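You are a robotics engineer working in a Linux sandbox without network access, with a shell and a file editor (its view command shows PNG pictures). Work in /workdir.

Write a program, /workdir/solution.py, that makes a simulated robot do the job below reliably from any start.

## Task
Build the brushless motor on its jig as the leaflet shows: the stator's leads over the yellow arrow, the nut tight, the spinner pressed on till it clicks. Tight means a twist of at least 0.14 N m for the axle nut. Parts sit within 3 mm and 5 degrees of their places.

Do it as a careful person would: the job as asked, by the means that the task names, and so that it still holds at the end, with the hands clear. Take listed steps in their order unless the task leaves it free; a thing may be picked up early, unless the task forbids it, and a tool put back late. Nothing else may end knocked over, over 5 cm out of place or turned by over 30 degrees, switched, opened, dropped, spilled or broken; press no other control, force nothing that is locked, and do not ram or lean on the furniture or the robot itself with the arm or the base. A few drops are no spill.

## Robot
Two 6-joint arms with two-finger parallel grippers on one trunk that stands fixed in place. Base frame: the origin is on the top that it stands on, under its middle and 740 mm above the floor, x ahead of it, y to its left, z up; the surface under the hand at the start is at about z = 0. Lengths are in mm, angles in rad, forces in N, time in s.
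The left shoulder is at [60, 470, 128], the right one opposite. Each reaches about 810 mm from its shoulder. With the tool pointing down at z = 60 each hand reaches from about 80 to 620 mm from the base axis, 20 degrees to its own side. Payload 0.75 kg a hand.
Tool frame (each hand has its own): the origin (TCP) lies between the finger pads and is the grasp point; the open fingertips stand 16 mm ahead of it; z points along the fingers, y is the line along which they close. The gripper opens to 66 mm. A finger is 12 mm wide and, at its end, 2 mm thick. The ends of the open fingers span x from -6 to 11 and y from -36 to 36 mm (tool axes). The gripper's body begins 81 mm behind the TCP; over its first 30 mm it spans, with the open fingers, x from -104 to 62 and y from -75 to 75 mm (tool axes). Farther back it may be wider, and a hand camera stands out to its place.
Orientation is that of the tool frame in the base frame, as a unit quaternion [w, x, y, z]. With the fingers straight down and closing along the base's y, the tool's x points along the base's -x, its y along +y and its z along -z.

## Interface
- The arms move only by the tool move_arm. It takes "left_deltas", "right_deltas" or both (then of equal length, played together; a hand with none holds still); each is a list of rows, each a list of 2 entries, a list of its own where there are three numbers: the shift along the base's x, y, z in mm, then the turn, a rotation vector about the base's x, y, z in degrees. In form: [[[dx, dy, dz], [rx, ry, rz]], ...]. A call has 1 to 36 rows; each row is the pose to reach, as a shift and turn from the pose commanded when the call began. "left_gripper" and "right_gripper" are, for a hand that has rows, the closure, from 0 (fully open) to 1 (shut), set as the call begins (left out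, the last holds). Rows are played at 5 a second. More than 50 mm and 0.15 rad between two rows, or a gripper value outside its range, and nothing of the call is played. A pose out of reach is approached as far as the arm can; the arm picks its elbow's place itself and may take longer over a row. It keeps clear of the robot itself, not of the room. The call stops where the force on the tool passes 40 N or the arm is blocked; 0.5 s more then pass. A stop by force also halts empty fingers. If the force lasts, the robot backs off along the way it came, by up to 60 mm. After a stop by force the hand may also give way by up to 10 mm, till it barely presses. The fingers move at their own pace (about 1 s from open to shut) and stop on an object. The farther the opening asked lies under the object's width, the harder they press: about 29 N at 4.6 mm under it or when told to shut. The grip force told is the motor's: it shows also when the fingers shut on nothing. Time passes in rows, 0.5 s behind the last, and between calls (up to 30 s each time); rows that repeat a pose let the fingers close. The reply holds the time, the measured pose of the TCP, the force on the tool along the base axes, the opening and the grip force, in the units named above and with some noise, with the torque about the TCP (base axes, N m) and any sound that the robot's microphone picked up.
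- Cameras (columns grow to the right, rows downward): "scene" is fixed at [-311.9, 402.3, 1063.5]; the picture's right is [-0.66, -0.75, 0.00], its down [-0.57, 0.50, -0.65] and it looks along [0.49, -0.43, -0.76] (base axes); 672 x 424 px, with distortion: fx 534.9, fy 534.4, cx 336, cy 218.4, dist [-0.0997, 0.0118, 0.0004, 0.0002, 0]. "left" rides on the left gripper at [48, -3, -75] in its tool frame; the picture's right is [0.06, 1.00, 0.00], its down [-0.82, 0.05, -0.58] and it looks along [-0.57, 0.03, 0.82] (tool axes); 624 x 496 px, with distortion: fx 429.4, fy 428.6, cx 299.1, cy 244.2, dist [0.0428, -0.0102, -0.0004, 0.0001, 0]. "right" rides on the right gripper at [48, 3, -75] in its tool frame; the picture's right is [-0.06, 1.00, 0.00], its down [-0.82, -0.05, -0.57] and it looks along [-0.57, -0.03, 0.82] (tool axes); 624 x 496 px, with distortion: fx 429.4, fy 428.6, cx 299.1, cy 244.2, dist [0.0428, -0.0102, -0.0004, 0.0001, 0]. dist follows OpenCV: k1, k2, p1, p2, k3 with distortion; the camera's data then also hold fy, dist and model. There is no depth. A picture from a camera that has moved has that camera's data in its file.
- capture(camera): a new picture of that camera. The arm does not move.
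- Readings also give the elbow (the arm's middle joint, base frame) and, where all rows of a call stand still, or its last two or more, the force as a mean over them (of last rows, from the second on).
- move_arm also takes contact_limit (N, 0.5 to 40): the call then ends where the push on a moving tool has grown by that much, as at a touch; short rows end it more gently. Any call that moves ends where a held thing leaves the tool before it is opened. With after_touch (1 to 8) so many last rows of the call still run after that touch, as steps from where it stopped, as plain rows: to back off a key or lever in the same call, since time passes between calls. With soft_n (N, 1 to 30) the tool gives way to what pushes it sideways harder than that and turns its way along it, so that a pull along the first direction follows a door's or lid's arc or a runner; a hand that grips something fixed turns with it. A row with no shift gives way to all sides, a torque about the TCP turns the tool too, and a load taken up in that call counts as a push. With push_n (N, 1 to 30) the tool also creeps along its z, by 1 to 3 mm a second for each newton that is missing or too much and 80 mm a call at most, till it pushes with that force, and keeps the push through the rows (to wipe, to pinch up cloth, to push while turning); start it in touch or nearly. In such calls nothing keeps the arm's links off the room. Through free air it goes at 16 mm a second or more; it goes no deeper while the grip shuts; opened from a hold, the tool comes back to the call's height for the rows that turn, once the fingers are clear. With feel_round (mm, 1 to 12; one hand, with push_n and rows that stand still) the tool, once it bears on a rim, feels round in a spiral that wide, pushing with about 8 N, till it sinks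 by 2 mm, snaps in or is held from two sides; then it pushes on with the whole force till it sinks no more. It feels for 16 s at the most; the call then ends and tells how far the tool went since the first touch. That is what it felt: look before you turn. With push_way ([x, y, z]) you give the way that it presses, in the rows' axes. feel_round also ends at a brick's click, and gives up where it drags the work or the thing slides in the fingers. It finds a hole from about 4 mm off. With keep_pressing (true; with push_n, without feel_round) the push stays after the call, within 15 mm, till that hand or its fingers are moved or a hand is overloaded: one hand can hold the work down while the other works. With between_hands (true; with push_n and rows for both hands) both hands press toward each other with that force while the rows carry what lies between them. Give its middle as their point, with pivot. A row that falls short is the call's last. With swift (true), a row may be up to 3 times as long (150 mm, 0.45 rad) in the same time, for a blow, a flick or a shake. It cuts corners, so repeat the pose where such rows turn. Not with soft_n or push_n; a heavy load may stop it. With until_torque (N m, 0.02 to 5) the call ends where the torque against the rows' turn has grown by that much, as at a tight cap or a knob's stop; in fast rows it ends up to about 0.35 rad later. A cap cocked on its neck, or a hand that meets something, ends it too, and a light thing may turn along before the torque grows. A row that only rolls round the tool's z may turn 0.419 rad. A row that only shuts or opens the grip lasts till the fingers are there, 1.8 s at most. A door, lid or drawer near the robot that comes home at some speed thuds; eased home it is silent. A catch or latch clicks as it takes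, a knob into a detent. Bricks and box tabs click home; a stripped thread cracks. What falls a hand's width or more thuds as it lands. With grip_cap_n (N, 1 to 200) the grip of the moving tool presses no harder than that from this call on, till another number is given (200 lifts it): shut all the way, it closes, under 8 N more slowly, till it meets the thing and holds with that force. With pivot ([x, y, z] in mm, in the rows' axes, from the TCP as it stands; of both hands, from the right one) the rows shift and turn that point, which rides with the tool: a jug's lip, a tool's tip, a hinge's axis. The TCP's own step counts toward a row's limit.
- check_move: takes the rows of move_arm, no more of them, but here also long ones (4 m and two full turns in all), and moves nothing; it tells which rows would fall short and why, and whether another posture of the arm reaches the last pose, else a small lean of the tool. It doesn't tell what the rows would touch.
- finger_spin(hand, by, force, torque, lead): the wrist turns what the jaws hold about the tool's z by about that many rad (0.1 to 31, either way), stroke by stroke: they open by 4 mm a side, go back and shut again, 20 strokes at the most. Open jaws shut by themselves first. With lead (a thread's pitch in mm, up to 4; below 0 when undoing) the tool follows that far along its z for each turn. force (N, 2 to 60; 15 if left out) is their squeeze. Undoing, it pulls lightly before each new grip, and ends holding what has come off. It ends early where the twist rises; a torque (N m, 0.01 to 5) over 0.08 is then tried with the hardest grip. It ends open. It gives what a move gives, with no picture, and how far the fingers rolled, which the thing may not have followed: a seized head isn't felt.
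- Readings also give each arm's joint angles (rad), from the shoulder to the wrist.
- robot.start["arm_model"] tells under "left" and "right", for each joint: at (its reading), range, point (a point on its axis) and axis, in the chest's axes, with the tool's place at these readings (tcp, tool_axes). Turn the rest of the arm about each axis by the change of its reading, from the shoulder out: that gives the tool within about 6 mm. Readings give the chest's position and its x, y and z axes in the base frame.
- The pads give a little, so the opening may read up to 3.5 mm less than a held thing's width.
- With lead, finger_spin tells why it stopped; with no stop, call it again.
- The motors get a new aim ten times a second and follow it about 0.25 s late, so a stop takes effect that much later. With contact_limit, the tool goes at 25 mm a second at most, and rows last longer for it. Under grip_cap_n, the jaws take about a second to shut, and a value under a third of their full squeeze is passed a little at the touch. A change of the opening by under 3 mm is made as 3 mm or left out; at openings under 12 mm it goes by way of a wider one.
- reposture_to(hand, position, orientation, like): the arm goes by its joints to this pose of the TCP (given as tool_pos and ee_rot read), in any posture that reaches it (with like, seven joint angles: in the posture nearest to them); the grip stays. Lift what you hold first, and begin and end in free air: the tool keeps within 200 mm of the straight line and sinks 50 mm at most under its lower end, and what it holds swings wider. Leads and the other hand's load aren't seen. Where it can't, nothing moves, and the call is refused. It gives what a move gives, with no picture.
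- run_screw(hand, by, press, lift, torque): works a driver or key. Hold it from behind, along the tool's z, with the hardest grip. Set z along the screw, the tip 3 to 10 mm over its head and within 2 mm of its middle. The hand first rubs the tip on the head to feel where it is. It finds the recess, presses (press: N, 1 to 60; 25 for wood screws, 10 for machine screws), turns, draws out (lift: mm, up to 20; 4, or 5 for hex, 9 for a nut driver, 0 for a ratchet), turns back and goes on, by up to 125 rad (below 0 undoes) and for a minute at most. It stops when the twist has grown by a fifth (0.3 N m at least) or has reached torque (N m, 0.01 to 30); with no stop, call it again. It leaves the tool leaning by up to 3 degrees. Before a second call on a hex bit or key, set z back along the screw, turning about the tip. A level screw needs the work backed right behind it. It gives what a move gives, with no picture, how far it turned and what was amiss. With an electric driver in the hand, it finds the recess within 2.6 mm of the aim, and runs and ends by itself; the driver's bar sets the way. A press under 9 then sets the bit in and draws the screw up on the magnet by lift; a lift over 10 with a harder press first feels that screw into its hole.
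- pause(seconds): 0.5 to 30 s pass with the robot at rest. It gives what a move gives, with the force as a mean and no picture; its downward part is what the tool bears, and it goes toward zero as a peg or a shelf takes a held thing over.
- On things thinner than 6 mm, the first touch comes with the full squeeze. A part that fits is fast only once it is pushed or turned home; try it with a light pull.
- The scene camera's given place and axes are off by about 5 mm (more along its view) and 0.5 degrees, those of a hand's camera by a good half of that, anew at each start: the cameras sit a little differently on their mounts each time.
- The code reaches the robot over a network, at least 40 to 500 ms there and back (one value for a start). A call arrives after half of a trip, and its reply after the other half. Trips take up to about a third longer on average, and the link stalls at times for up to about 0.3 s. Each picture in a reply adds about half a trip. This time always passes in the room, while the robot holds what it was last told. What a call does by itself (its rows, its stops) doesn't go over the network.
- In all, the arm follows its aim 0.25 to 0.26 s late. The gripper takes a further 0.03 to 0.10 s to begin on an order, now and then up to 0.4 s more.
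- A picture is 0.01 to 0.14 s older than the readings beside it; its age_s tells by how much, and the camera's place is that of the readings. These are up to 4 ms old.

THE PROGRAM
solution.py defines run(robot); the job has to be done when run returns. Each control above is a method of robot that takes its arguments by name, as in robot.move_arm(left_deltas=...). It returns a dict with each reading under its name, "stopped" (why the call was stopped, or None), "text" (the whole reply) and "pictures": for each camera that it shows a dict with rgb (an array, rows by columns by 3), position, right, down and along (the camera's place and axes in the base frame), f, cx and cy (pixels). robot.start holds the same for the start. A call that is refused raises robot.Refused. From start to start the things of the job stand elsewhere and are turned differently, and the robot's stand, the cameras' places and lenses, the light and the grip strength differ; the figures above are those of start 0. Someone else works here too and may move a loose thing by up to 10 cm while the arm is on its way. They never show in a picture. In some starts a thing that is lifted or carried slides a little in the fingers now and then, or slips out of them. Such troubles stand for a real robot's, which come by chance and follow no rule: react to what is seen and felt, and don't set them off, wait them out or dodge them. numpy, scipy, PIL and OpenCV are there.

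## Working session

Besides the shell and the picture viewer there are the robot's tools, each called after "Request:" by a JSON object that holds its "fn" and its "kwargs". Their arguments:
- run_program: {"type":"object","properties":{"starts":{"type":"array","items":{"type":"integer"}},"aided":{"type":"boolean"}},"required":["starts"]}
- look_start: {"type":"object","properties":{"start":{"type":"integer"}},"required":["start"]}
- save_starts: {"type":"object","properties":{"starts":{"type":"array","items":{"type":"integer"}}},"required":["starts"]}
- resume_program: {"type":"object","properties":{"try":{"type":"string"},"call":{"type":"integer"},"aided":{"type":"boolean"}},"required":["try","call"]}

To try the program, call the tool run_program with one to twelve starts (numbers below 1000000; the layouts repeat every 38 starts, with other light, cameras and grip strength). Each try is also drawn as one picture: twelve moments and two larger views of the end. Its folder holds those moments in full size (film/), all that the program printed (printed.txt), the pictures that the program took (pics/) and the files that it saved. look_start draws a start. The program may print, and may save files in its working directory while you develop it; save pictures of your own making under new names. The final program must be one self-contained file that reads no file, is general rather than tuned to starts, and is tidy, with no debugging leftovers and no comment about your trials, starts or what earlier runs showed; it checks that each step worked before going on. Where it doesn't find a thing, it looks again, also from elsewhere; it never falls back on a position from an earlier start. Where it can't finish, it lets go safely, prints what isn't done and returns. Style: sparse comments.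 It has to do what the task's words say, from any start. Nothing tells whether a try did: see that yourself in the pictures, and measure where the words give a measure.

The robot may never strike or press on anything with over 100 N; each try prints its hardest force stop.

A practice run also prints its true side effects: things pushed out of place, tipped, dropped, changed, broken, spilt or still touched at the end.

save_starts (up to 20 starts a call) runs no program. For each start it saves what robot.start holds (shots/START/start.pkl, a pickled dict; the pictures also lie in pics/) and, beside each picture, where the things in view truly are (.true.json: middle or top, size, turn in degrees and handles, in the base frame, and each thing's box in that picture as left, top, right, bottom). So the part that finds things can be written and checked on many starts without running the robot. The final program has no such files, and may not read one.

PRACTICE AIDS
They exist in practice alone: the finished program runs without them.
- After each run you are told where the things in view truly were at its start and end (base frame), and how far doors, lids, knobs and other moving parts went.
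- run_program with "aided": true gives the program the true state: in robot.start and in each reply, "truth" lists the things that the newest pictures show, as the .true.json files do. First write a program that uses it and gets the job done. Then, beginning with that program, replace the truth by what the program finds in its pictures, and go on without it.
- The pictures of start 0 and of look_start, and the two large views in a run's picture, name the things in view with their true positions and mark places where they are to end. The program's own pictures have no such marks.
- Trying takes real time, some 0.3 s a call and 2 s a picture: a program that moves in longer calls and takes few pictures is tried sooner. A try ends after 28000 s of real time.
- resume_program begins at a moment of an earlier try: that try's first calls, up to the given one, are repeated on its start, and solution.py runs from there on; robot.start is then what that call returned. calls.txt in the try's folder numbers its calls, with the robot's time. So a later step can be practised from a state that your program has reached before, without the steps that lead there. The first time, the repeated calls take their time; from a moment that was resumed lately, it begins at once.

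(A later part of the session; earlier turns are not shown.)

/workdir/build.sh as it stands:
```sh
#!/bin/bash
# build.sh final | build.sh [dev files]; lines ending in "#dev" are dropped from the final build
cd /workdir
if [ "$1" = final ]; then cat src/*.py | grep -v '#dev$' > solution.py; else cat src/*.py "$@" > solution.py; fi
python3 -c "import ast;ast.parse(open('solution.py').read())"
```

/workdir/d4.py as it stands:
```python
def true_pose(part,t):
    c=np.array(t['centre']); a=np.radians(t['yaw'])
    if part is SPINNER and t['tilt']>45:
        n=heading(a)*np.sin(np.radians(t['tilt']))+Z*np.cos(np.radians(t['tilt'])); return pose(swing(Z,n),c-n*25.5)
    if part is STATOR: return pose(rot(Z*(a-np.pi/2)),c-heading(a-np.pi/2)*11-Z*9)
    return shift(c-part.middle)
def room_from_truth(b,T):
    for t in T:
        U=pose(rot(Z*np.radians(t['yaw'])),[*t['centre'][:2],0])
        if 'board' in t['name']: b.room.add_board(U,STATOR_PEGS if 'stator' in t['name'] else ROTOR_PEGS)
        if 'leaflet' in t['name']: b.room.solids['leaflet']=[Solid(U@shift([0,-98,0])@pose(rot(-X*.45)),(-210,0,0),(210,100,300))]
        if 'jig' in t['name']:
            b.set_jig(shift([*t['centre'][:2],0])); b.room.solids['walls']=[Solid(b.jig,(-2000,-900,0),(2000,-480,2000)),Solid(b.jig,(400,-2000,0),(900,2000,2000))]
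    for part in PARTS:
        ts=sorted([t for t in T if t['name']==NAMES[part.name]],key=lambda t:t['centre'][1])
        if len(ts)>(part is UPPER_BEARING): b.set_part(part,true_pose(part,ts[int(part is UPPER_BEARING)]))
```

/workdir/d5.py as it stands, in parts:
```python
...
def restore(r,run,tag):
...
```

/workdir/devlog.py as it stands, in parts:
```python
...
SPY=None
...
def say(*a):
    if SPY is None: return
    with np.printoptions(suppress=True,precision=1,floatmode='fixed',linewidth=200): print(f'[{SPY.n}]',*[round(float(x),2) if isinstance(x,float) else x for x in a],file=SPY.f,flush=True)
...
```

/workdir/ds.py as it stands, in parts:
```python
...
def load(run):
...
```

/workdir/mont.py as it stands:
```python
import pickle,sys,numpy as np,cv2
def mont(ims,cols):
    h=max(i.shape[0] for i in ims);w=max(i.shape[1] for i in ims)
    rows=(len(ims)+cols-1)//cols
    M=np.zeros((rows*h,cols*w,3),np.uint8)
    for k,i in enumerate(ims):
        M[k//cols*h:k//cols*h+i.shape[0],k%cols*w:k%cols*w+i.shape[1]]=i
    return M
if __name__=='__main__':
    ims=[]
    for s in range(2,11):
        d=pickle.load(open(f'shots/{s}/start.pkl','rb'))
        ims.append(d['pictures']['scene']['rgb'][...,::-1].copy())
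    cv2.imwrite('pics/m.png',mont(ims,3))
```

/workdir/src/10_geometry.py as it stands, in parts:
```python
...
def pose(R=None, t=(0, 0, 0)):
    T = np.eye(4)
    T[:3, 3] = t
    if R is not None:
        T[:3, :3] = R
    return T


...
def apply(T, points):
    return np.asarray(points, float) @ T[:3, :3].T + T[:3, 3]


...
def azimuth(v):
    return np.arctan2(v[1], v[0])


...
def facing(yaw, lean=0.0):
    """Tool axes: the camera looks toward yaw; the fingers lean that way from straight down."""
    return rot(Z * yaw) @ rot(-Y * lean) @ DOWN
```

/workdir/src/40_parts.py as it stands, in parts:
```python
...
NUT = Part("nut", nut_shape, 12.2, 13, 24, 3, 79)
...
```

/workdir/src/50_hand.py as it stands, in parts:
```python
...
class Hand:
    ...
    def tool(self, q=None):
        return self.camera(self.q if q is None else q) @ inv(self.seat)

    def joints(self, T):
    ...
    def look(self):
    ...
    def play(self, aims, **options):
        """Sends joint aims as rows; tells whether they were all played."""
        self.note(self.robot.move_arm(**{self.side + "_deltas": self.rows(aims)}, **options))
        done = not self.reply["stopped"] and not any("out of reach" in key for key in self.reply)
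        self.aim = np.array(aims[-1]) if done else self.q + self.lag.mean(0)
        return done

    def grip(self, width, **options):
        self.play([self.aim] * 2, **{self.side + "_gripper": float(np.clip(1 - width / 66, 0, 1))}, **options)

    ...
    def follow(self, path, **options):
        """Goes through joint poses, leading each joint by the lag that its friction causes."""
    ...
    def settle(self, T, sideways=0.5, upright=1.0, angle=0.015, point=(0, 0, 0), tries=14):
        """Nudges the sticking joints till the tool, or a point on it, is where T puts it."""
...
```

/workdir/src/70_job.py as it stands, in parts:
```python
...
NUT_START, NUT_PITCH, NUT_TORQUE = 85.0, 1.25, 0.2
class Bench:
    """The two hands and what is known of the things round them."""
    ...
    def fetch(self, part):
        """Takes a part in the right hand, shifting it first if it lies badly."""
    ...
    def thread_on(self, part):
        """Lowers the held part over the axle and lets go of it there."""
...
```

```bash
cd /workdir && sed -n '/===== nut/,$p' runs/014_start11/dev.txt | cut -c1-230; echo; sed -n '/===== stator/,$p' runs/014_start31/dev.txt | cut -c1-200 | head -70
```

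```text
[363] ===== nut
[366] travel right [ 370.2 -276.9  102.1] 6 True [ 0.9 -0.3 -2.5] None
[367] locate nut 37 0.9 [-0.4  0.4 -0.2] T0/0
[367] grasps [(0.2, 0, 39), (0.2, 0, 39), (0.2, 0, 39), (0.2, 0, 39), (0.2, 0, 39), (0.2, 0, 39), (0.2, 0, 39), (0.3, 0, 39), (0.3, 0, 39), (0.3, 0, 39), (0.3, 0, 39), (0.3, 0, 39)]
[370] travel right [ 399.8 -253.8   55.3] 3 True [-0.3 -0.0 -0.7] None
[371] take nut 37 0.9 [-0.7 -0.7  0.9  0.2 -0.1 -0.0] truth [-1.2 -0.3  0.7] T1/0
[373] take nut 35 0.85 [ 0.6  0.1 -0.4  0.2  0.2  0.0] truth [-0.6 -0.2  0.3] T1/0
[375] settled True [-0.4 -0.4  0.4  0.8  0.2 -0.0] [ 3.0  2.2 -5.4]
[376] gripped 23.5 33.2 [-0.4 -0.9 -0.6  0.9  0.2 -0.0] [ 4.6  2.9 -0.4]
[378] hold nut 23.5 24 0.92 [ 1.0 -1.0 -0.2 -0.2  0.0  0.0] truth [-0.3 -0.4  0.3] T1/1
[380] travel right [ 329.7 -149.7  119.7] 9 True [-1.3  1.3 -0.6] None
[381] hold nut 23.5 24 0.89 [-0.1 -0.0  0.1 -0.2  0.0 -0.0] truth [-0.  -0.5  0.1] T1/1
[381] jig 52 0.95 [ 0.3 -0.0 -0.6  0.0  0.1  0.1]
[381] miss [-1.0  1.7 10.2 -0.6  0.0 -0.2]
[385] hold nut 23.5 22 0.81 [ 0.0  0.0 -0.0 -0.2  0.1 -0.0] truth [-0.2 -0.7 -0.3] T0/1
[385] jig 50 0.96 [ 0.2 -0.2 -0.7 -0.0  0.1  0.1]
[385] miss [ 0.5  0.4  0.9  0.4 -0.1  0.2]
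[386] down 2.39 True [-0.9 -0.4  2.2 -0.3 -0.1 -0.0] [-0.8 -1.3  1.5] 23.5 None
[387] down -1.0 True [-0.4 -0.2  1.0 -0.1  0.0  0.1] [ 0.1  1.5 10.3] 23.3 None
[388] at seat 1.02 [-0.2 -0.7 85.5 -0.1  0.1 15.3]
[389] spin 12.01 None [   0.9   -1.9   85.6   -0.6    0.4 -133.8]
[390] spin 0.87 None [   1.5    0.1   65.4   -1.8    0.6 -157.6]
[391] spin 3.86 None [   1.8    0.7   54.5   -2.6    0.3 -136.0]
[392] spin 6.28 None [   1.0   -0.4   47.3   -2.4    0.3 -134.4]
[393] spin 5.97 None [  -0.5   -1.9   45.7   -2.1    0.7 -133.1]
[394] spin 7.37 None [   0.1    0.8   35.4   -1.1    0.4 -132.1]
[400] travel right [ 325.6 -188.5  163.7] 31 True [-0.9 -2.4  9.1] None
[401] after 42 0.98 [ -6.3  -6.5  82.6  -0.4  -0.2 180.0] [{'name': 'axle nut', 'centre': [324.0, -156.0, 89.0], 'size': [25.0, 24.0, 13.0], 'yaw': -170.0, 'tilt': 0, 'foot_top_z': [82.0, 95.0]}]
[403] travel right [ 290.0 -202.6  142.5] 7 True [-1.1 -1.7  2.7] None
[404] after 30 0.67 [ -6.7  -6.7  83.2  -0.6  -0.6 180.0] [{'name': 'axle nut', 'centre': [324.0, -156.0, 89.0], 'size': [25.0, 24.0, 13.0], 'yaw': -170.0, 'tilt': 0, 'foot_top_z': [82.0, 95.0]}]
[404] dump spinner
[404] ===== spinner
[407] travel right [ 256.6 -502.7  114.1] 14 True [ 0.6 -2.1  3.5] None
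[408] locate spinner 66 0.92 [-1.9  0.3 -0.2] T90/91
[408] grasps [(5.8, 30, 54), (6.4, 23, 54), (6.6, 30, 54), (7.2, 26, 54), (7.2, 26, 54), (7.4, 15, 54), (7.4, 23, 54), (8.2, 19, 54), (8.2, 19, 54), (9.5, 15, 54), (10.3, 19, 54), (10.5, 19, 54)]
[411] travel right [ 298.6 -492.7   55.9] 14 True [ 2.1  0.4 -3.6] None
[412] take spinner 56 0.85 [ 0.0 -1.2  0.2  0.5 -0.3  0.0] truth [-1.3  0.2  1.1] T90/91
[414] take spinner 58 0.85 [-0.3  0.2  0.2  0.4  0.2 -0.0] truth [-1.4  0.5  1.2] T89/91
[415] settled True [-0.4 -0.3  0.1 -0.2  0.7  0.2] [-0.8  0.2  2.7]
[416] gripped 36.5 32.9 [-0.4 -0.5  1.1 -0.3  0.9  0.3] [-1.6  0.2  3.7]
[418] Traceback (most recent call last):
  File "solution.py", line 1451, in run
    try: job(r)
         ~~~^^^
  File "solution.py", line 1422, in job
    assemble(r,b,PARTS)
    ~~~~~~~~^^^^^^^^^^^
  File "solution.py", line 1426, in assemble
    dump(b,part.name); say('=====',part.name); b.fetch(part); b.thread_on(part)
                                               ~~~~~~~^^^^^^
  File "solution.py", line 1264, in fetch
    return self.take(self.right, part, options)
           ~~~~~~~~~^^^^^^^^^^^^^^^^^^^^^^^^^^^
  File "solution.py", line 1187, in take
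    self.check_hold(hand, hand.look())
    ~~~~~~~~~~~~~~~^^^^^^^^^^^^^^^^^^^
  File "solution.py", line 1193, in check_hold
    raise Trouble(f"the {part.name} is not in the hand")
<run_path>.Trouble: the spinner is not in the hand

[418] time 941.32 36.19

[119] ===== stator
[122] travel right [187.6 -42.7 101.5] 24 True [0.7 5.2 0.6] None
[123] locate stator 80 1.0 [ 0.8  1.7 -0.9] T1/0
[123] grasps [(1.6, 8, 61), (1.8, 8, 61), (2.1, 8, 61), (2.3, 7, 61), (2.7, 7, 61), (3.0, 7, 61), (3.1, 15, 61), (3.4, 7, 61), (3.4, 15, 61), (3.8, 15, 61), (3.9, 7, 61), (4.3, 15, 61)]
[126] travel right [206.3  -7.8  57.2] 16 True [2.1 2.8 1.4] None
[127] take stator 85 1.0 [-0.9 -0.1 -0.1 -0.6 -0.5  0.1] truth [ 0.   1.2 -0.9] T1/0
[129] take stator 84 0.99 [ 0.3  0.0  0.4 -0.3 -0.4  0.1] truth [ 0.1  1.3 -0.4] T1/0
[131] settled True [-0.6  0.4 -0.6 -0.6  0.2 -0.1] [1.6 2.4 1.4]
[132] gripped 45.4 31.1 [-0.6  0.3 -0.5 -0.6  0.2 -0.1] [0.7 0.8 4.5]
[134] hold stator 45.4 73 0.96 [ 0.3  0.3 -0.1  0.2 -0.3 -0.0] truth [-0.2  1.  -0. ] T1/1
[137] travel right [ 325.8 -145.8  122.9] 34 True [-1.8  0.2  0.0] None
[138] hold stator 45.4 73 0.96 [-0.3 -0.1  0.2  0.1  0.7 -0.0] truth [ 0.3  0.1 -0.6] T1/0
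[138] jig 78 0.92 [ 0.1 -0.0 -1.2 -0.0  0.1  0.2]
[138] miss [ 1.9 -0.2 10.6 -0.5 -0.0 -0.1]
[143] hold stator 45.4 74 0.97 [-0.0 -0.0  0.0 -0.0  0.1 -0.1] truth [ 0.5 -0.4 -0.2] T1/0
[143] jig 60 0.87 [ 0.3  0.0 -1.1 -0.0  0.1  0.1]
[143] miss [-0.1  0.4 -1.2 -0.1 -0.6 -0.2]
[144] down 56.38 True [-0.3  0.9 55.6 -0.2 -0.4 -0.6] [0.8 0.9 2.6] 45.4 None
[145] down 49.38 True [-1.2  1.8 47.9 -0.1 -0.0 -0.2] [1.5 0.6 1.2] 45.4 None
[146] down 42.38 True [-1.4  1.3 43.2  0.2 -0.1 -0.4] [0.6 0.6 1.9] 45.4 None
[147] down 35.38 True [-1.3  1.3 35.6  0.2 -0.1 -0.6] [1.4 0.9 1.9] 45.4 None
[148] down 28.38 True [-0.6  1.2 28.5 -0.2  0.0 -0.0] [1.1 1.6 2.1] 45.4 None
[149] down 21.38 True [-1.1  1.1 21.2 -0.0 -0.1 -0.0] [0.4 0.6 2.1] 45.4 None
[150] down 14.38 True [-1.2  1.0 17.6  0.1  0.1 -0.5] [0.5 0.0 8.7] 45.4 None
[151] down 7.38 True [-2.0  0.8 10.7 -0.1 -0.1 -0.1] [-1.4 -0.8 11.9] 45.4 None
[152] at seat 10.72 [   2.4   -0.8   35.1   -0.3    0.1 -179.9]
[157] travel right [ 324.8 -187.4  110.1] 11 True [ 0.6 -3.1 -3.4] None
[158] after 31 0.41 [ -2.7  -3.9  29.2   9.7 -10.8 173.0] [{'name': 'wound stator', 'centre': [321.0, -151.0, 47.0], 'size': [44.0, 66.0, 18.0], 'yaw': -91.0, 'tilt': 14, 'foot_top_z': [28.0, 66.0]}]
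[160] travel right [ 290.4 -200.6   89.5] 7 True [ 0.2 -1.5  0.7] None
[161] after 14 0.18 [ -0.4  -2.5  31.0  -6.3  -9.7 141.9] [{'name': 'wound stator', 'centre': [321.0, -151.0, 47.0], 'size': [44.0, 66.0, 18.0], 'yaw': -91.0, 'tilt': 14, 'foot_top_z': [28.0, 66.0]}]
[161] dump lower bearing
[161] ===== lower bearing
[164] travel right [272.5 -23.2 115.5] 10 True [-0.9  2.2 -0.7] None
[165] locate lower bearing 60 1.0 [0.4 0.5 0. ] T0/0
[165] grasps []
[165] shift right False 5 [(0.1, 0, 41), (0.1, 0, 41), (0.2, 0, 41), (0.2, 0, 41), (0.2, 0, 41), (0.2, 0, 41), (0.2, 0, 41), (0.2, 0, 41), (0.3, 7, 41), (0.3, 7, 41), (0.3, 8, 41), (0.3, 7, 41)]
[168] travel right [288.0  14.7  73.5] 2 True [3.5 0.3 0.2] None
[169] take lower bearing 60 1.0 [-0.3 -0.3  0.1  0.1  0.0 -0.0] truth [0.2 0.2 0.2] T0/0
[171] take lower bearing 60 1.0 [-0.2 -0.0  0.1  0.4 -0.2  0.0] truth [-0.   0.1  0.3] T1/0
[173] settled True [ 0.6 -0.2  0.2 -1.1  0.4  0.1] [1.1 4.5 2.1]
[174] gripped 24.8 31.9 [ 0.4 -0.3  2.0 -1.1  0.3  0.1] [3.2 6.6 3.2]
[176] hold lower bearing 24.8 50 1.0 [-0.0 -0.5  0.7 -0.3  1.3 -0.0] truth [ 0.3 -1.   0.5] T1/2
[178] travel right [189.3 -95.5  45.9] 12 True [ 1.8 -2.0  1.9] None
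[179] down 24.85 True [ 2.5  2.4 27.1  0.4 -0.3 -0.1] [-2.3 -7.4  1.4] 24.8 None
[180] down 17.85 True [ 0.9  0.3 18.6  0.5 -0.2 -0.6] [-0.2  0.4  3.6] 24.8 None
[181] down 10.85 True [ 1.6 -0.9  9.9 -0.2 -0.2 -0.0] [-1.4 -4.7  0.7] 24.8 None
[182] down 3.85 True [ 0.6 -0.9  4.4 -0.1 -0.0 -0.3] [0.7 1.3 3.0] 24.8 None
[183] down 0.35 True [ 1.0  0.4  1.4  0.1 -0.1 -0.2] [0.4 1.0 2.6] 24.8 None
[184] down -3.15 True [ 1.3  1.2  0.9  0.2 -0.1 -0.2] [ 1.1 -0.9 13.5] 24.8 None
[189] travel right [ 179.5 -132.8   97.4] 3 True [ 1.2 -1.1 -1.4] None
[190] locate lower bearing 60 1.0 [ 0.1  0.7 -0.2] T1/0
[190] grasps []
[190] shift right False 5 [(0.4, 1, 41), (0.4, 1, 41), (0.4, 1, 41), (0.5, 1, 41), (0.5, 1, 41), (0.5, 1, 41), (0.5, 1, 41), (0.5, 1, 41), (0.5, 7, 41), (0.5, 7, 41), (0.6, 7, 41), (0.6, 7, 41)]
[193] travel right [190.0 -93.3  54.3] 3 True [1.3 2.5 2.3] None
[194] take lower bearing 57 0.95 [ 0.6 -0.4  0.1  0.7 -1.3  0.0] truth [ 0.6  0.3 -0.1] T2/0
[196] take lower bearing 60 1.0 [-0.6 -0.1  0.6 -0.6  1.2  0.0] truth [0.1 0.2 0.4] T1/0
[199] settled True [ 0.3  0.0 -0.6  0.7  0.2  0.1] [-1.0 -4.6  0.7]
[200] gripped 24.3 31.1 [ 0.2  0.0 -0.5  0.7  0.2  0.1] [-0.8 -2.8  1.1]
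[202] hold lower bearing 24.3 52 1.0 [ 0.2 -0.2  0.1  0.0 -0.1 -0.0] truth [0.  0.5 1. ] T0/0
[204] travel right [188.6 -95.1  48.9] 1 True [-0.5 -2.8 -1.5] None
[205] down 21.52 True [-0.3 -1.1 20.1  0.1  0.2 -0.0] [1.5 0.6 3.3] 24.3 None
[206] down 14.52 True [ 0.2 -0.3 14.0  0.0  0.1 -0.0] [0.8 0.0 2.0] 24.3 None
[207] down 7.52 True [-0.8 -2.2  5.2 -0.4  0.3 -0.1] [-0.1 -0.7  2.8] 24.3 None
[208] down 4.02 True [ 0.8  2.3  5.7  0.3 -0.2 -0.2] [-1.8 -7.9  1.0] 24.3 None
[209] down 0.52 True [-0.5  0.2  0.2  0.2  0.0  0.3] [-2.2 -3.5  3.9] 24.3 None
[210] down -2.98 True [ 0.2  1.0  0.4  0.4 -0.3 -0.2] [-3.5 -8.5  8.7] 24.3 None
[211] down -6 True [ 0.3  1.4  0.1  0.6 -0.0  0.3] [-2.4 -6.1 17.4] 24.3 None
[216] travel right [ 178.6 -132.8   96.6] 3 True [-0.7 -2.0 -2.6] None
[217] locate lower bearing 60 1.0 [ 0.4  1.3 -0.7] T1/0
[217] grasps []
```

```bash
cd /workdir && cat > lg.py <<'EOF'
import pickle,sys
d=pickle.load(open(f'runs/{sys.argv[1]}/log.pkl','rb'))
skip=('left_','chest','truth','pictures','text','right_elbow','right_ee_rot','hardest','stops so')
for n,name,kw,o in d['log']:
    if int(sys.argv[2])<=n<=int(sys.argv[3]):
        print(n,name,{k:(v if 'deltas' not in k else f'{len(v)} rows, last {v[-1]}') for k,v in kw.items()},{k.replace('right_',''):v for k,v in o.items() if not k.startswith(skip)})
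EOF
python3 lg.py 014_start11 387 395; python3 lg.py 014_start25 407 413; python3 lg.py 011_start36 263 270 | grep spin
```

```text
387 move_arm {'right_deltas': '2 rows, last [[1.151, -1.033, -3.43], [0.2464, 0.3241, 0.1579]]'} {'stopped': None, 'time': 402.3, 'tool_pos': [332.1, -152.5, 103.7], 'wrist_force': [0.1, 1.5, 10.3], 'moment': [-0.31, 0.07, 0.03], 'width': 23.3, 'grasp_force': 33.3, 'joint angles': [0.873, 0.272, 0.0, 1.63, -0.023, 1.258, 0.054], "right joints allow a turn about the tool's z of": [2.967, -2.967]}
388 capture {'camera': 'right'} {'stopped': None, 'taken': ''}
389 finger_spin {'hand': 'right', 'by': 12, 'force': 15, 'torque': 0.2, 'lead': 1.25} {'stopped': None, 'time': 482.9, 'tool_pos': [332.8, -155.1, 103.9], 'wrist_force': [2.9, 5.0, 0.8], 'mean force': [3.99, 5.07, 1.17], 'moment': [-0.18, 0.08, 0.0], 'width': 66.0, 'grasp_force': 0.1, 'joint angles': [0.862, 0.267, 0.0, 1.637, -0.012, 1.255, 2.644], 'fingers rolled': 12.008, 'strokes': 5}
390 finger_spin {'hand': 'right', 'by': 12, 'force': 15, 'torque': 0.2, 'lead': 1.25} {'stopped': None, 'time': 552.0, 'tool_pos': [333.2, -153.1, 83.7], 'wrist_force': [0.2, 0.3, 1.6], 'mean force': [0.0, 0.45, 2.54], 'moment': [-0.1, 0.05, 0.02], 'width': 65.6, 'grasp_force': 0.1, 'joint angles': [0.86, 0.302, 0.0, 1.658, -0.003, 1.208, 3.054], 'fingers rolled': 0.873, 'strokes': 3}
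391 finger_spin {'hand': 'right', 'by': 12, 'force': 15, 'torque': 0.2, 'lead': 1.25} {'stopped': None, 'time': 626.2, 'tool_pos': [333.9, -152.3, 72.9], 'wrist_force': [-4.1, -3.9, -1.4], 'mean force': [-2.7, -3.05, -0.23], 'moment': [0.12, -0.18, 0.04], 'width': 65.6, 'grasp_force': 0.0, 'joint angles': [0.86, 0.328, 0.0, 1.656, -0.002, 1.199, 2.674], 'fingers rolled': 3.857, 'strokes': 4}
392 finger_spin {'hand': 'right', 'by': 12, 'force': 15, 'torque': 0.2, 'lead': 1.25} {'stopped': None, 'time': 698.2, 'tool_pos': [333.0, -153.5, 65.7], 'wrist_force': [2.3, 3.1, 1.3], 'mean force': [3.07, 3.34, 1.32], 'moment': [-0.2, 0.08, 0.03], 'width': 66.0, 'grasp_force': 0.0, 'joint angles': [0.86, 0.333, 0.0, 1.674, -0.002, 1.176, 2.646], 'fingers rolled': 6.283, 'strokes': 4}
393 finger_spin {'hand': 'right', 'by': 12, 'force': 15, 'torque': 0.2, 'lead': 1.25} {'stopped': None, 'time': 781.9, 'tool_pos': [331.5, -155.1, 64.1], 'wrist_force': [4.2, 4.9, 0.8], 'mean force': [3.46, 4.34, 0.86], 'moment': [-0.14, 0.18, -0.01], 'width': 66.0, 'grasp_force': 0.0, 'joint angles': [0.859, 0.325, 0.0, 1.693, 0.0, 1.159, 2.621], 'fingers rolled': 5.969, 'strokes': 4}
394 finger_spin {'hand': 'right', 'by': 12, 'force': 15, 'torque': 0.2, 'lead': 1.25} {'stopped': None, 'time': 850.4, 'tool_pos': [331.8, -152.4, 53.8], 'wrist_force': [0.6, 0.6, 1.2], 'mean force': [0.22, 0.23, 0.94], 'moment': [-0.07, 0.01, 0.02], 'width': 65.8, 'grasp_force': 0.1, 'joint angles': [0.867, 0.34, 0.0, 1.705, -0.01, 1.119, 2.616], 'fingers rolled': 7.365, 'strokes': 3}
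395 move_arm {'right_deltas': '2 rows, last [[0.0, 0.0, 0.0], [0.0, 0.0, 0.0]]', 'right_gripper': 0.4242424242424242} {'stopped': None, 'time': 851.7, 'tool_pos': [331.9, -152.4, 53.9], 'wrist_force': [-0.1, 1.3, 1.5], 'mean force': [0.22, 0.2, 2.48], 'moment': [-0.04, -0.01, 0.02], 'width': 53.5, 'grasp_force': 32.6, 'joint angles': [0.867, 0.34, 0.0, 1.705, -0.01, 1.119, 2.616], "right joints allow a turn about the tool's z of": [0.349, -5.585]}
407 move_arm {'right_deltas': '2 rows, last [[-1.59, 0.029, -4.543], [-0.1009, 0.5567, -0.2619]]'} {'stopped': None, 'time': 389.5, 'tool_pos': [327.3, -144.9, 103.3], 'wrist_force': [0.7, 2.0, 12.8], 'moment': [-0.3, 0.22, 0.03], 'width': 23.0, 'grasp_force': 25.5, 'joint angles': [0.866, 0.25, 0.0, 1.667, 0.04, 1.192, -0.04], "right joints allow a turn about the tool's z of": [2.967, -2.967]}
408 capture {'camera': 'right'} {'stopped': None, 'taken': ''}
409 finger_spin {'hand': 'right', 'by': 12, 'force': 15, 'torque': 0.2, 'lead': 1.25} {'stopped': None, 'time': 448.9, 'tool_pos': [327.1, -145.0, 99.6], 'wrist_force': [-1.9, -1.7, 0.3], 'mean force': [-1.7, -2.53, -1.39], 'moment': [0.1, -0.1, -0.01], 'width': 37.0, 'grasp_force': 0.0, 'joint angles': [0.862, 0.258, 0.0, 1.665, 0.047, 1.194, 2.524], 'fingers rolled': 9.966, 'strokes': 8}
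410 finger_spin {'hand': 'right', 'by': 12, 'force': 15, 'torque': 0.2, 'lead': 1.25} {'stopped': None, 'time': 520.4, 'tool_pos': [329.2, -142.2, 95.4], 'wrist_force': [-2.9, -3.1, 0.8], 'mean force': [-2.5, -2.66, 0.62], 'moment': [0.18, -0.08, 0.0], 'width': 65.8, 'grasp_force': 0.2, 'joint angles': [0.853, 0.278, 0.0, 1.653, 0.068, 1.194, 3.056], 'fingers rolled': 6.475, 'strokes': 4}
411 finger_spin {'hand': 'right', 'by': 12, 'force': 15, 'torque': 0.2, 'lead': 1.25} {'stopped': None, 'time': 581.6, 'tool_pos': [325.6, -143.3, 91.6], 'wrist_force': [2.1, 1.8, -1.5], 'mean force': [2.49, 2.49, -0.61], 'moment': [0.07, 0.0, -0.02], 'width': 65.8, 'grasp_force': 0.0, 'joint angles': [0.857, 0.284, 0.0, 1.655, 0.072, 1.204, 2.695], 'fingers rolled': 4.416, 'strokes': 3}
412 finger_spin {'hand': 'right', 'by': 12, 'force': 15, 'torque': 0.2, 'lead': 1.25} {'stopped': 'the twist at the wrist rose to the torque asked for', 'time': 658.6, 'tool_pos': [330.9, -145.1, 94.6], 'wrist_force': [-2.7, -1.9, -0.6], 'mean force': [-2.23, -2.45, -1.08], 'moment': [0.09, -0.13, 0.01], 'width': 66.0, 'grasp_force': 0.1, 'joint angles': [0.85, 0.276, 0.0, 1.656, 0.059, 1.194, 0.757], 'fingers rolled': 8.535, 'strokes': 5}
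413 move_arm {'right_deltas': '2 rows, last [[0.0, 0.0, 0.0], [0.0, 0.0, 0.0]]', 'right_gripper': 0.4242424242424242} {'stopped': None, 'time': 660.0, 'tool_pos': [330.9, -145.0, 94.7], 'wrist_force': [-1.4, -1.5, -1.0], 'mean force': [-1.78, -1.93, -0.67], 'moment': [0.11, -0.11, 0.01], 'width': 38.0, 'grasp_force': 0.0, 'joint angles': [0.85, 0.278, 0.0, 1.656, 0.059, 1.194, 0.757], "right joints allow a turn about the tool's z of": [2.269, -3.665]}
265 finger_spin {'hand': 'right', 'by': 12, 'force': 15, 'torque': 0.2, 'lead': 1.25} {'stopped': None, 'time': 358.0, 'tool_pos': [275.8, -191.5, 96.0], 'wrist_force': [0.4, 0.3, 0.6], 'mean force': [0.48, 0.63, 0.37], 'moment': [0.18, -0.03, -0.02], 'width': 65.5, 'grasp_force': 0.1, 'joint angles': [0.897, 0.058, 0.0, 1.957, 0.03, 1.105, 2.421], 'fingers rolled': 10.332, 'strokes': 5}
267 finger_spin {'hand': 'right', 'by': 12, 'force': 15, 'torque': 0.2, 'lead': 1.25} {'stopped': None, 'time': 430.8, 'tool_pos': [279.5, -198.5, 94.8], 'wrist_force': [1.4, 2.2, 1.8], 'mean force': [1.85, 1.94, 1.31], 'moment': [-0.06, 0.19, -0.04], 'width': 65.8, 'grasp_force': 0.0, 'joint angles': [0.878, 0.049, 0.0, 1.972, 0.028, 1.096, 2.004], 'fingers rolled': 12.008, 'strokes': 5}
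269 finger_spin {'hand': 'right', 'by': 12, 'force': 15, 'torque': 0.2, 'lead': 1.25} {'stopped': 'the twist at the wrist rose to the torque asked for', 'time': 495.1, 'tool_pos': [276.8, -195.7, 92.3], 'wrist_force': [-0.6, -0.7, 0.6], 'mean force': [-0.33, -0.74, 0.45], 'moment': [-0.01, 0.1, -0.09], 'width': 57.2, 'grasp_force': 0.0, 'joint angles': [0.89, 0.056, 0.0, 1.972, 0.023, 1.093, 0.091], 'fingers rolled': 7.453, 'strokes': 6}
```

```bash
cd /workdir && python3 fv.py 4 .75 014_start11:408 412 414 418 014_start25:429 431 438 441 459 465 477 495
```

```text
(no output)
```

View /workdir/pics/m.png

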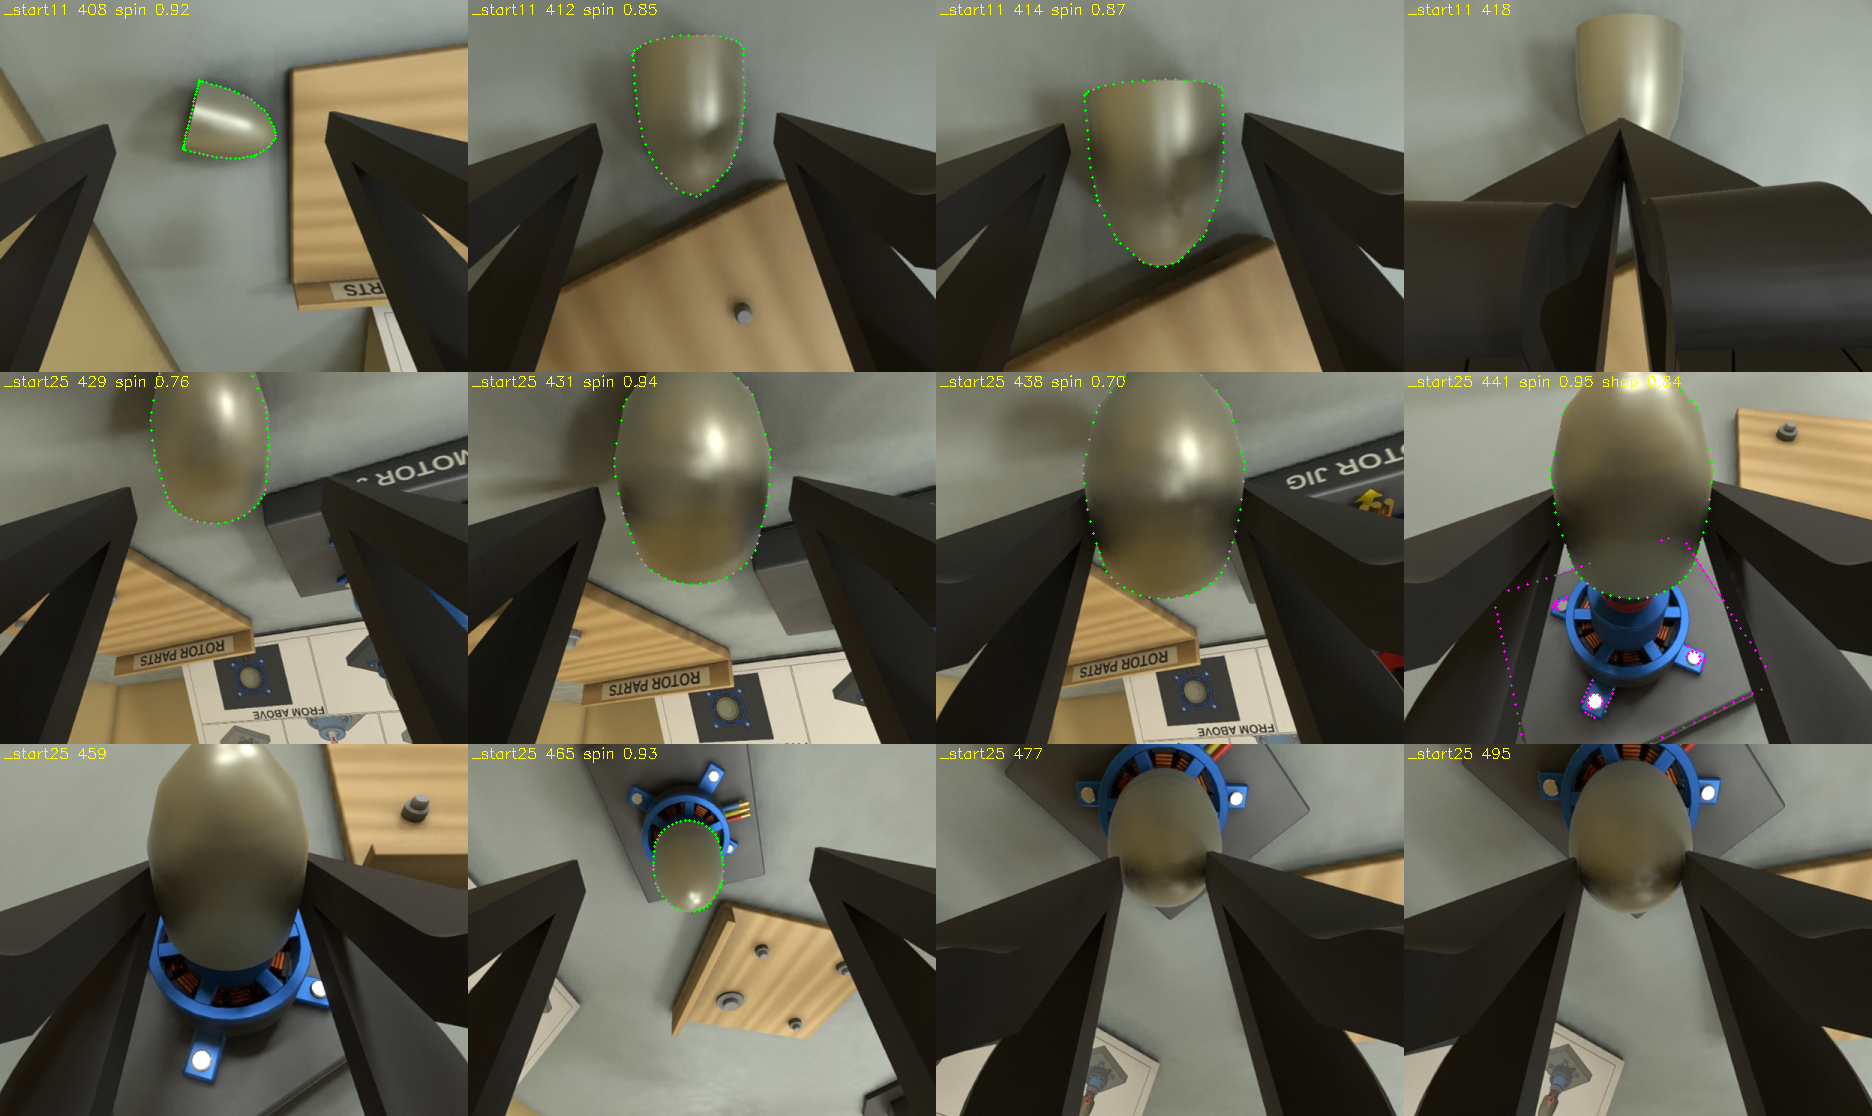

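```bash
cd /workdir && cat > d6.py <<'EOF'
def nut_truth(b):
    b.right.look(); return [(t['centre'],t['yaw'],t['tilt'],t['foot_top_z']) for t in SPY.truth if t['name'] in('axle nut','motor jig')]
def _tighten(b):
    h=b.right; T0=h.tool(); over=T0[2,3]-NUT_START; foot=NUT_START
    yaw0=azimuth(-T0[:3,0])+h.q[5]
    def at(roll,foot): return pose(facing(yaw0-roll),apply(b.jig,Z*(foot+over)))
    say('start',h.q,h.joints(at(h.q[5],foot)),h.joints(at(h.q[5]+1,foot)))
    def m(): return np.array(h.reply['right_moment'])*100
    for k in range(9):
        r0=h.q[5]; rolls=np.arange(r0+.14,2.75,.14)
        for part in np.array_split(rolls,2 if len(rolls)>25 else 1):
            ok=h.follow([h.joints(at(r,foot-(r-r0)*.2-.5)) for r in part],until_torque=.08)
            say('stroke',k,ok,h.q[5],h.reply['stopped'],m(),h.force,h.width,h.tool()[:3,3]-at(0,foot-(h.q[5]-r0)*.2)[:3,3])
            if not ok: break
        foot-=(h.q[5]-r0)*.2; say('foot',foot,nut_truth(b))
        if not ok: break
        h.grip(36); h.follow([h.joints(at(r,foot)) for r in np.arange(h.q[5]-.14,-2.7,-.14)])
        say('back',h.q[5],m(),h.force,h.tool()[:3,3]-at(0,foot)[:3,3]); h.settle(at(h.q[5],foot),.7,1.2,.02)
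        h.grip(0,grip_cap_n=14); say('grip',h.width,h.reply['right_grasp_force'],h.force,h.tool()[:3,3]-at(0,foot)[:3,3])
    h.grip(36); h.follow([h.joints(at(r,foot)) for r in np.arange(h.q[5]-.14,-2.7,-.14)] or [h.q]); h.settle(at(h.q[5],foot),.7,1.2,.02)
    h.grip(0,grip_cap_n=200); say('grip',h.width,h.reply['right_grasp_force'],h.force,m(),nut_truth(b))
    for k in range(40):
        aim=h.aim.copy(); aim[5]+=.02 if k<25 else .06; h.play([aim]*2); say('twist',k,h.aim[5]*1000,h.q[5]*1000,m(),h.force,h.width,nut_truth(b) if k%3==2 else '')
    h.grip(36); say('open',h.q[5]*1000,m(),nut_truth(b))
Bench.tighten=_tighten
def job(r):
    b=restore(r,'014_start25','nut'); b.fetch(NUT); b.thread_on(NUT)
EOF
./build.sh devlog.py d4.py d5.py d6.py; grep -n "dump" runs/014_start25/dev.txt; sed -n 372,377p runs/014_start25/calls.txt | cut -c1-150
```

```text
47:[119] dump stator
81:[163] dump lower bearing
112:[203] dump spacer
142:[243] dump upper bearing
171:[283] dump rotor bell
205:[325] dump collar
233:[374] dump nut
262:[421] dump spinner
295:[468] dump press
372 356.6 s check_move
373 358.6 s move_arm
374 358.7 s capture
375 359.8 s move_arm
376 360.0 s check_move
377 362.6 s move_arm
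```

Request:
{"fn": "resume_program", "kwargs": {"try": "014_start25", "call": 374, "aided": true}}

```text
start 25: the program ran to its end; ended at 409 s after 44 calls; force stops 0; side effects: dm nut is still touched; picture: runs/015_start25/film.png
truly, at the start (base frame, mm): wound stator middle [149.0, 65.0, 15.0], turned -44.0 degrees; ball bearing middle [269.0, 138.0, 23.0], turned -122.0 degrees; ball bearing middle [213.0, 50.0, 23.0], turned -122.0 degrees; brass spacer middle [293.0, -1.0, 24.0], turned -122.0 degrees; rotor bell middle [443.0, -175.0, 21.0], turned -67.0 degrees; axle collar middle [324.0, -335.0, 22.0], turned -82.0 degrees; axle nut middle [444.0, -433.0, 19.0], turned -102.0 degrees; spinner cap middle [219.0, -211.0, 19.0], turned 160.0 degrees; stator parts board middle [286.0, 62.0, 17.0], turned -122.0 degrees; motor jig middle [330.0, -150.0, 43.0], turned -90.0 degrees; rotor parts board middle [385.0, -372.0, 17.0], turned -82.0 degrees; motor leaflet middle [610.0, -172.0, 133.0], turned -89.0 degrees
truly, at the end (base frame, mm): wound stator middle [319.0, -150.0, 34.0], turned -90.0 degrees; ball bearing middle [330.0, -150.0, 64.0], turned -154.0 degrees; brass spacer middle [330.0, -150.0, 56.0], turned -131.0 degrees; rotor bell middle [331.0, -150.0, 50.0], turned -51.0 degrees; axle collar middle [330.0, -150.0, 73.0], turned -67.0 degrees; axle nut middle [330.0, -150.0, 91.0], turned 152.0 degrees; spinner cap middle [219.0, -211.0, 19.0], turned 160.0 degrees; motor jig middle [330.0, -150.0, 43.0], turned -90.0 degrees; stator parts board middle [286.0, 62.0, 17.0], turned -122.0 degrees; rotor parts board middle [385.0, -372.0, 17.0], turned -82.0 degrees; motor leaflet middle [610.0, -172.0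, 133.0], turned -89.0 degrees
```

```bash
cd /workdir; cut -c1-220 runs/015_start25/dev.txt | tail -32
```

```text
[403] stroke 0 True 2.65 None [9.0 7.0 4.0] [ 0.2 -0.1 -5.5] 23.2 [-0.6  0.9  0.8]
[404] foot 84.46 [([330.0, -150.0, 91.0], 151.0, 0, [84.0, 97.0]), ([330.0, -150.0, 43.0], -90.0, 0, [0.0, 85.0])]
[407] back -2.67 [15.0 -3.0 -2.0] [-5.0 -6.5 -1.8] [ 1.3 -1.6  3.0]
[417] grip 24.2 11.6 [6.8 8.2 0.5] [-0.7  0.4 -0.2]
[417] Traceback (most recent call last):
  File "solution.py", line 1451, in run
    try: job(r)
         ~~~^^^
  File "solution.py", line 1480, in job
    b=restore(r,'014_start25','nut'); b.fetch(NUT); b.thread_on(NUT)
                                                    ~~~~~~~~~~~^^^^^
  File "solution.py", line 1312, in thread_on
    self.tighten()
    ~~~~~~~~~~~~^^
  File "solution.py", line 1465, in _tighten
    ok=h.follow([h.joints(at(r,foot-(r-r0)*.2-.5)) for r in part],until_torque=.08)
  File "solution.py", line 757, in follow
    if not self.play(aims[first:first + 30], **options):
           ~~~~~~~~~^^^^^^^^^^^^^^^^^^^^^^^^^^^^^^^^^^^
  File "solution.py", line 721, in play
    self.note(self.robot.move_arm(**{self.side + "_deltas": self.rows(aims)}, **options))
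              ~~~~~~~~~~~~~~~~~~~^^^^^^^^^^^^^^^^^^^^^^^^^^^^^^^^^^^^^^^^^^^^^^^^^^^^^^^
  File "solution.py", line 1355, in call
    o=fn(**kw); s.n+=1
           ~~~~~~~~~~~~^^
Refused: row 1 steps farther than a row can; nothing moved

[417] time 46.78 3.03
```

```bash
cd /workdir && sed -i 's/\.14/.12/g' d6.py && ./build.sh devlog.py d4.py d5.py d6.py
```

```text
(no output)
```

Request:
{"fn": "resume_program", "kwargs": {"try": "014_start25", "call": 374, "aided": true}}

```text
start 25: the program ran to its end; ended at 483 s after 72 calls; force stops 0; side effects: none; picture: runs/016_start25/film.png
truly, at the start (base frame, mm): wound stator middle [149.0, 65.0, 15.0], turned -44.0 degrees; ball bearing middle [269.0, 138.0, 23.0], turned -122.0 degrees; ball bearing middle [213.0, 50.0, 23.0], turned -122.0 degrees; brass spacer middle [293.0, -1.0, 24.0], turned -122.0 degrees; rotor bell middle [443.0, -175.0, 21.0], turned -67.0 degrees; axle collar middle [324.0, -335.0, 22.0], turned -82.0 degrees; axle nut middle [444.0, -433.0, 19.0], turned -102.0 degrees; spinner cap middle [219.0, -211.0, 19.0], turned 160.0 degrees; stator parts board middle [286.0, 62.0, 17.0], turned -122.0 degrees; motor jig middle [330.0, -150.0, 43.0], turned -90.0 degrees; rotor parts board middle [385.0, -372.0, 17.0], turned -82.0 degrees; motor leaflet middle [610.0, -172.0, 133.0], turned -89.0 degrees
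truly, at the end (base frame, mm): wound stator middle [319.0, -150.0, 34.0], turned -90.0 degrees; rotor bell middle [331.0, -150.0, 50.0], turned -51.0 degrees; axle collar middle [330.0, -150.0, 73.0], turned -67.0 degrees; axle nut middle [330.0, -150.0, 89.0], turned -163.0 degrees; spinner cap middle [219.0, -211.0, 19.0], turned 160.0 degrees; motor jig middle [330.0, -150.0, 43.0], turned -90.0 degrees; stator parts board middle [286.0, 62.0, 17.0], turned -122.0 degrees; rotor parts board middle [385.0, -372.0, 17.0], turned -82.0 degrees; motor leaflet middle [610.0, -172.0, 133.0], turned -89.0 degrees
```

```bash
cd /workdir; sed -n '/at seat/,$p' runs/016_start25/dev.txt | sed 's/, (\[330.0, -150.0, 43.0\], -90.0, 0, \[0.0, 85.0\])//' | cut -c1-200
```

```text
[405] at seat 0.2 [ 0.4 -0.1 84.7  0.1 -0.1 45.0]
[405] start [ 0.9  0.2  1.7  0.0  1.2 -0.1] [ 0.9  0.2  1.7  0.0  1.2 -0.1] [0.9 0.2 1.7 0.0 1.2 1.0]
[406] stroke 0 True 2.74 None [22.0 -1.0  8.0] [-5.5 -5.7 -3.8] 23.2 [-0.4  0.8  0.3]
[407] foot 84.44 [([330.0, -150.0, 91.0], 145.0, 0, [84.0, 97.0])]
[410] back -2.66 [13.0 -5.0 -3.0] [-5.3 -6.2 -1.4] [ 3.7 -2.7  1.9]
[422] grip 24.2 12.7 [-1.7 -2.5  0.0] [ 0.4  0.7 -0.5]
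[423] stroke 1 True 0.09 None [-30.0  20.0   3.0] [2.9 1.2 3.8] 23.5 [ 2.3  1.7 -2.3]
[424] stroke 1 True 2.77 None [  6.0 -14.0   4.0] [ -8.8 -11.3   0.0] 23.5 [-1.9 -3.1 -2.3]
[425] foot 83.36 [([330.0, -150.0, 90.0], -146.0, 0, [83.0, 96.0])]
[428] back -2.64 [-2.0  1.0  0.0] [-3.5 -3.6 -0.4] [3.3 1.5 2.7]
[434] grip 24.5 11.5 [-2.4 -1.9  3.3] [0.4 0.6 0.4]
[435] stroke 2 True 0.09 None [-16.0  18.0   2.0] [3.2 1.2 2.9] 23.5 [ 2.5  1.5 -1.9]
[436] stroke 2 True 2.77 None [ -2.0 -12.0   6.0] [ -8.0 -10.2  -0.3] 23.5 [-1.8 -2.6 -2.2]
[437] foot 82.27 [([330.0, -150.0, 89.0], -110.0, 0, [82.0, 95.0])]
[440] back -2.63 [ 6.0  0.0 -4.0] [-3.8 -5.4 -0.5] [1.5 2.1 1.5]
[442] grip 24.2 11.7 [0.3 0.0 2.5] [-2.0 -0.0 -0.6]
[443] stroke 3 False -1.74 stopped in row 9 (right hand): the torque grew by the amount asked; the commanded pose is now the measured one [13.0 -8.0 -3.0] [-2.8 -3.1 -0.8] 24.2 [-1.3  1.4 -0.7]
[444] foot 82.09 [([330.0, -150.0, 89.0], -163.0, 0, [82.0, 95.0])]
[445] Traceback (most recent call last):
  File "solution.py", line 1451, in run
    try: job(r)
         ~~~^^^
  File "solution.py", line 1480, in job
    b=restore(r,'014_start25','nut'); b.fetch(NUT); b.thread_on(NUT)
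                                                    ~~~~~~~~~~~^^^^^
  File "solution.py", line 1312, in thread_on
    self.tighten()
    ~~~~~~~~~~~~^^
  File "solution.py", line 1473, in _tighten
    h.grip(36); h.follow([h.joints(at(r,foot)) for r in np.arange(h.q[5]-.12,-2.7,-.12)] or [h.q]); h.settle(at(h.q[5],foot),.7,1.2,.02)
                ~~~~~~~~^^^^^^^^^^^^^^^^^^^^^^^^^^^^^^^^^^^^^^^^^^^^^^^^^^^^^^^^^^^^^^^^^^^^^^^^^^
  File "solution.py", line 757, in follow
    if not self.play(aims[first:first + 30], **options):
           ~~~~~~~~~^^^^^^^^^^^^^^^^^^^^^^^^^^^^^^^^^^^
  File "solution.py", line 721, in play
    self.note(self.robot.move_arm(**{self.side + "_deltas": self.rows(aims)}, **options))
              ~~~~~~~~~~~~~~~~~~~^^^^^^^^^^^^^^^^^^^^^^^^^^^^^^^^^^^^^^^^^^^^^^^^^^^^^^^
  File "solution.py", line 1355, in call
    o=fn(**kw); s.n+=1
           ~~~~~~~~~~~~^^
Refused: row 1 steps farther than a row can; nothing moved

[445] time 141.79 3.56
```

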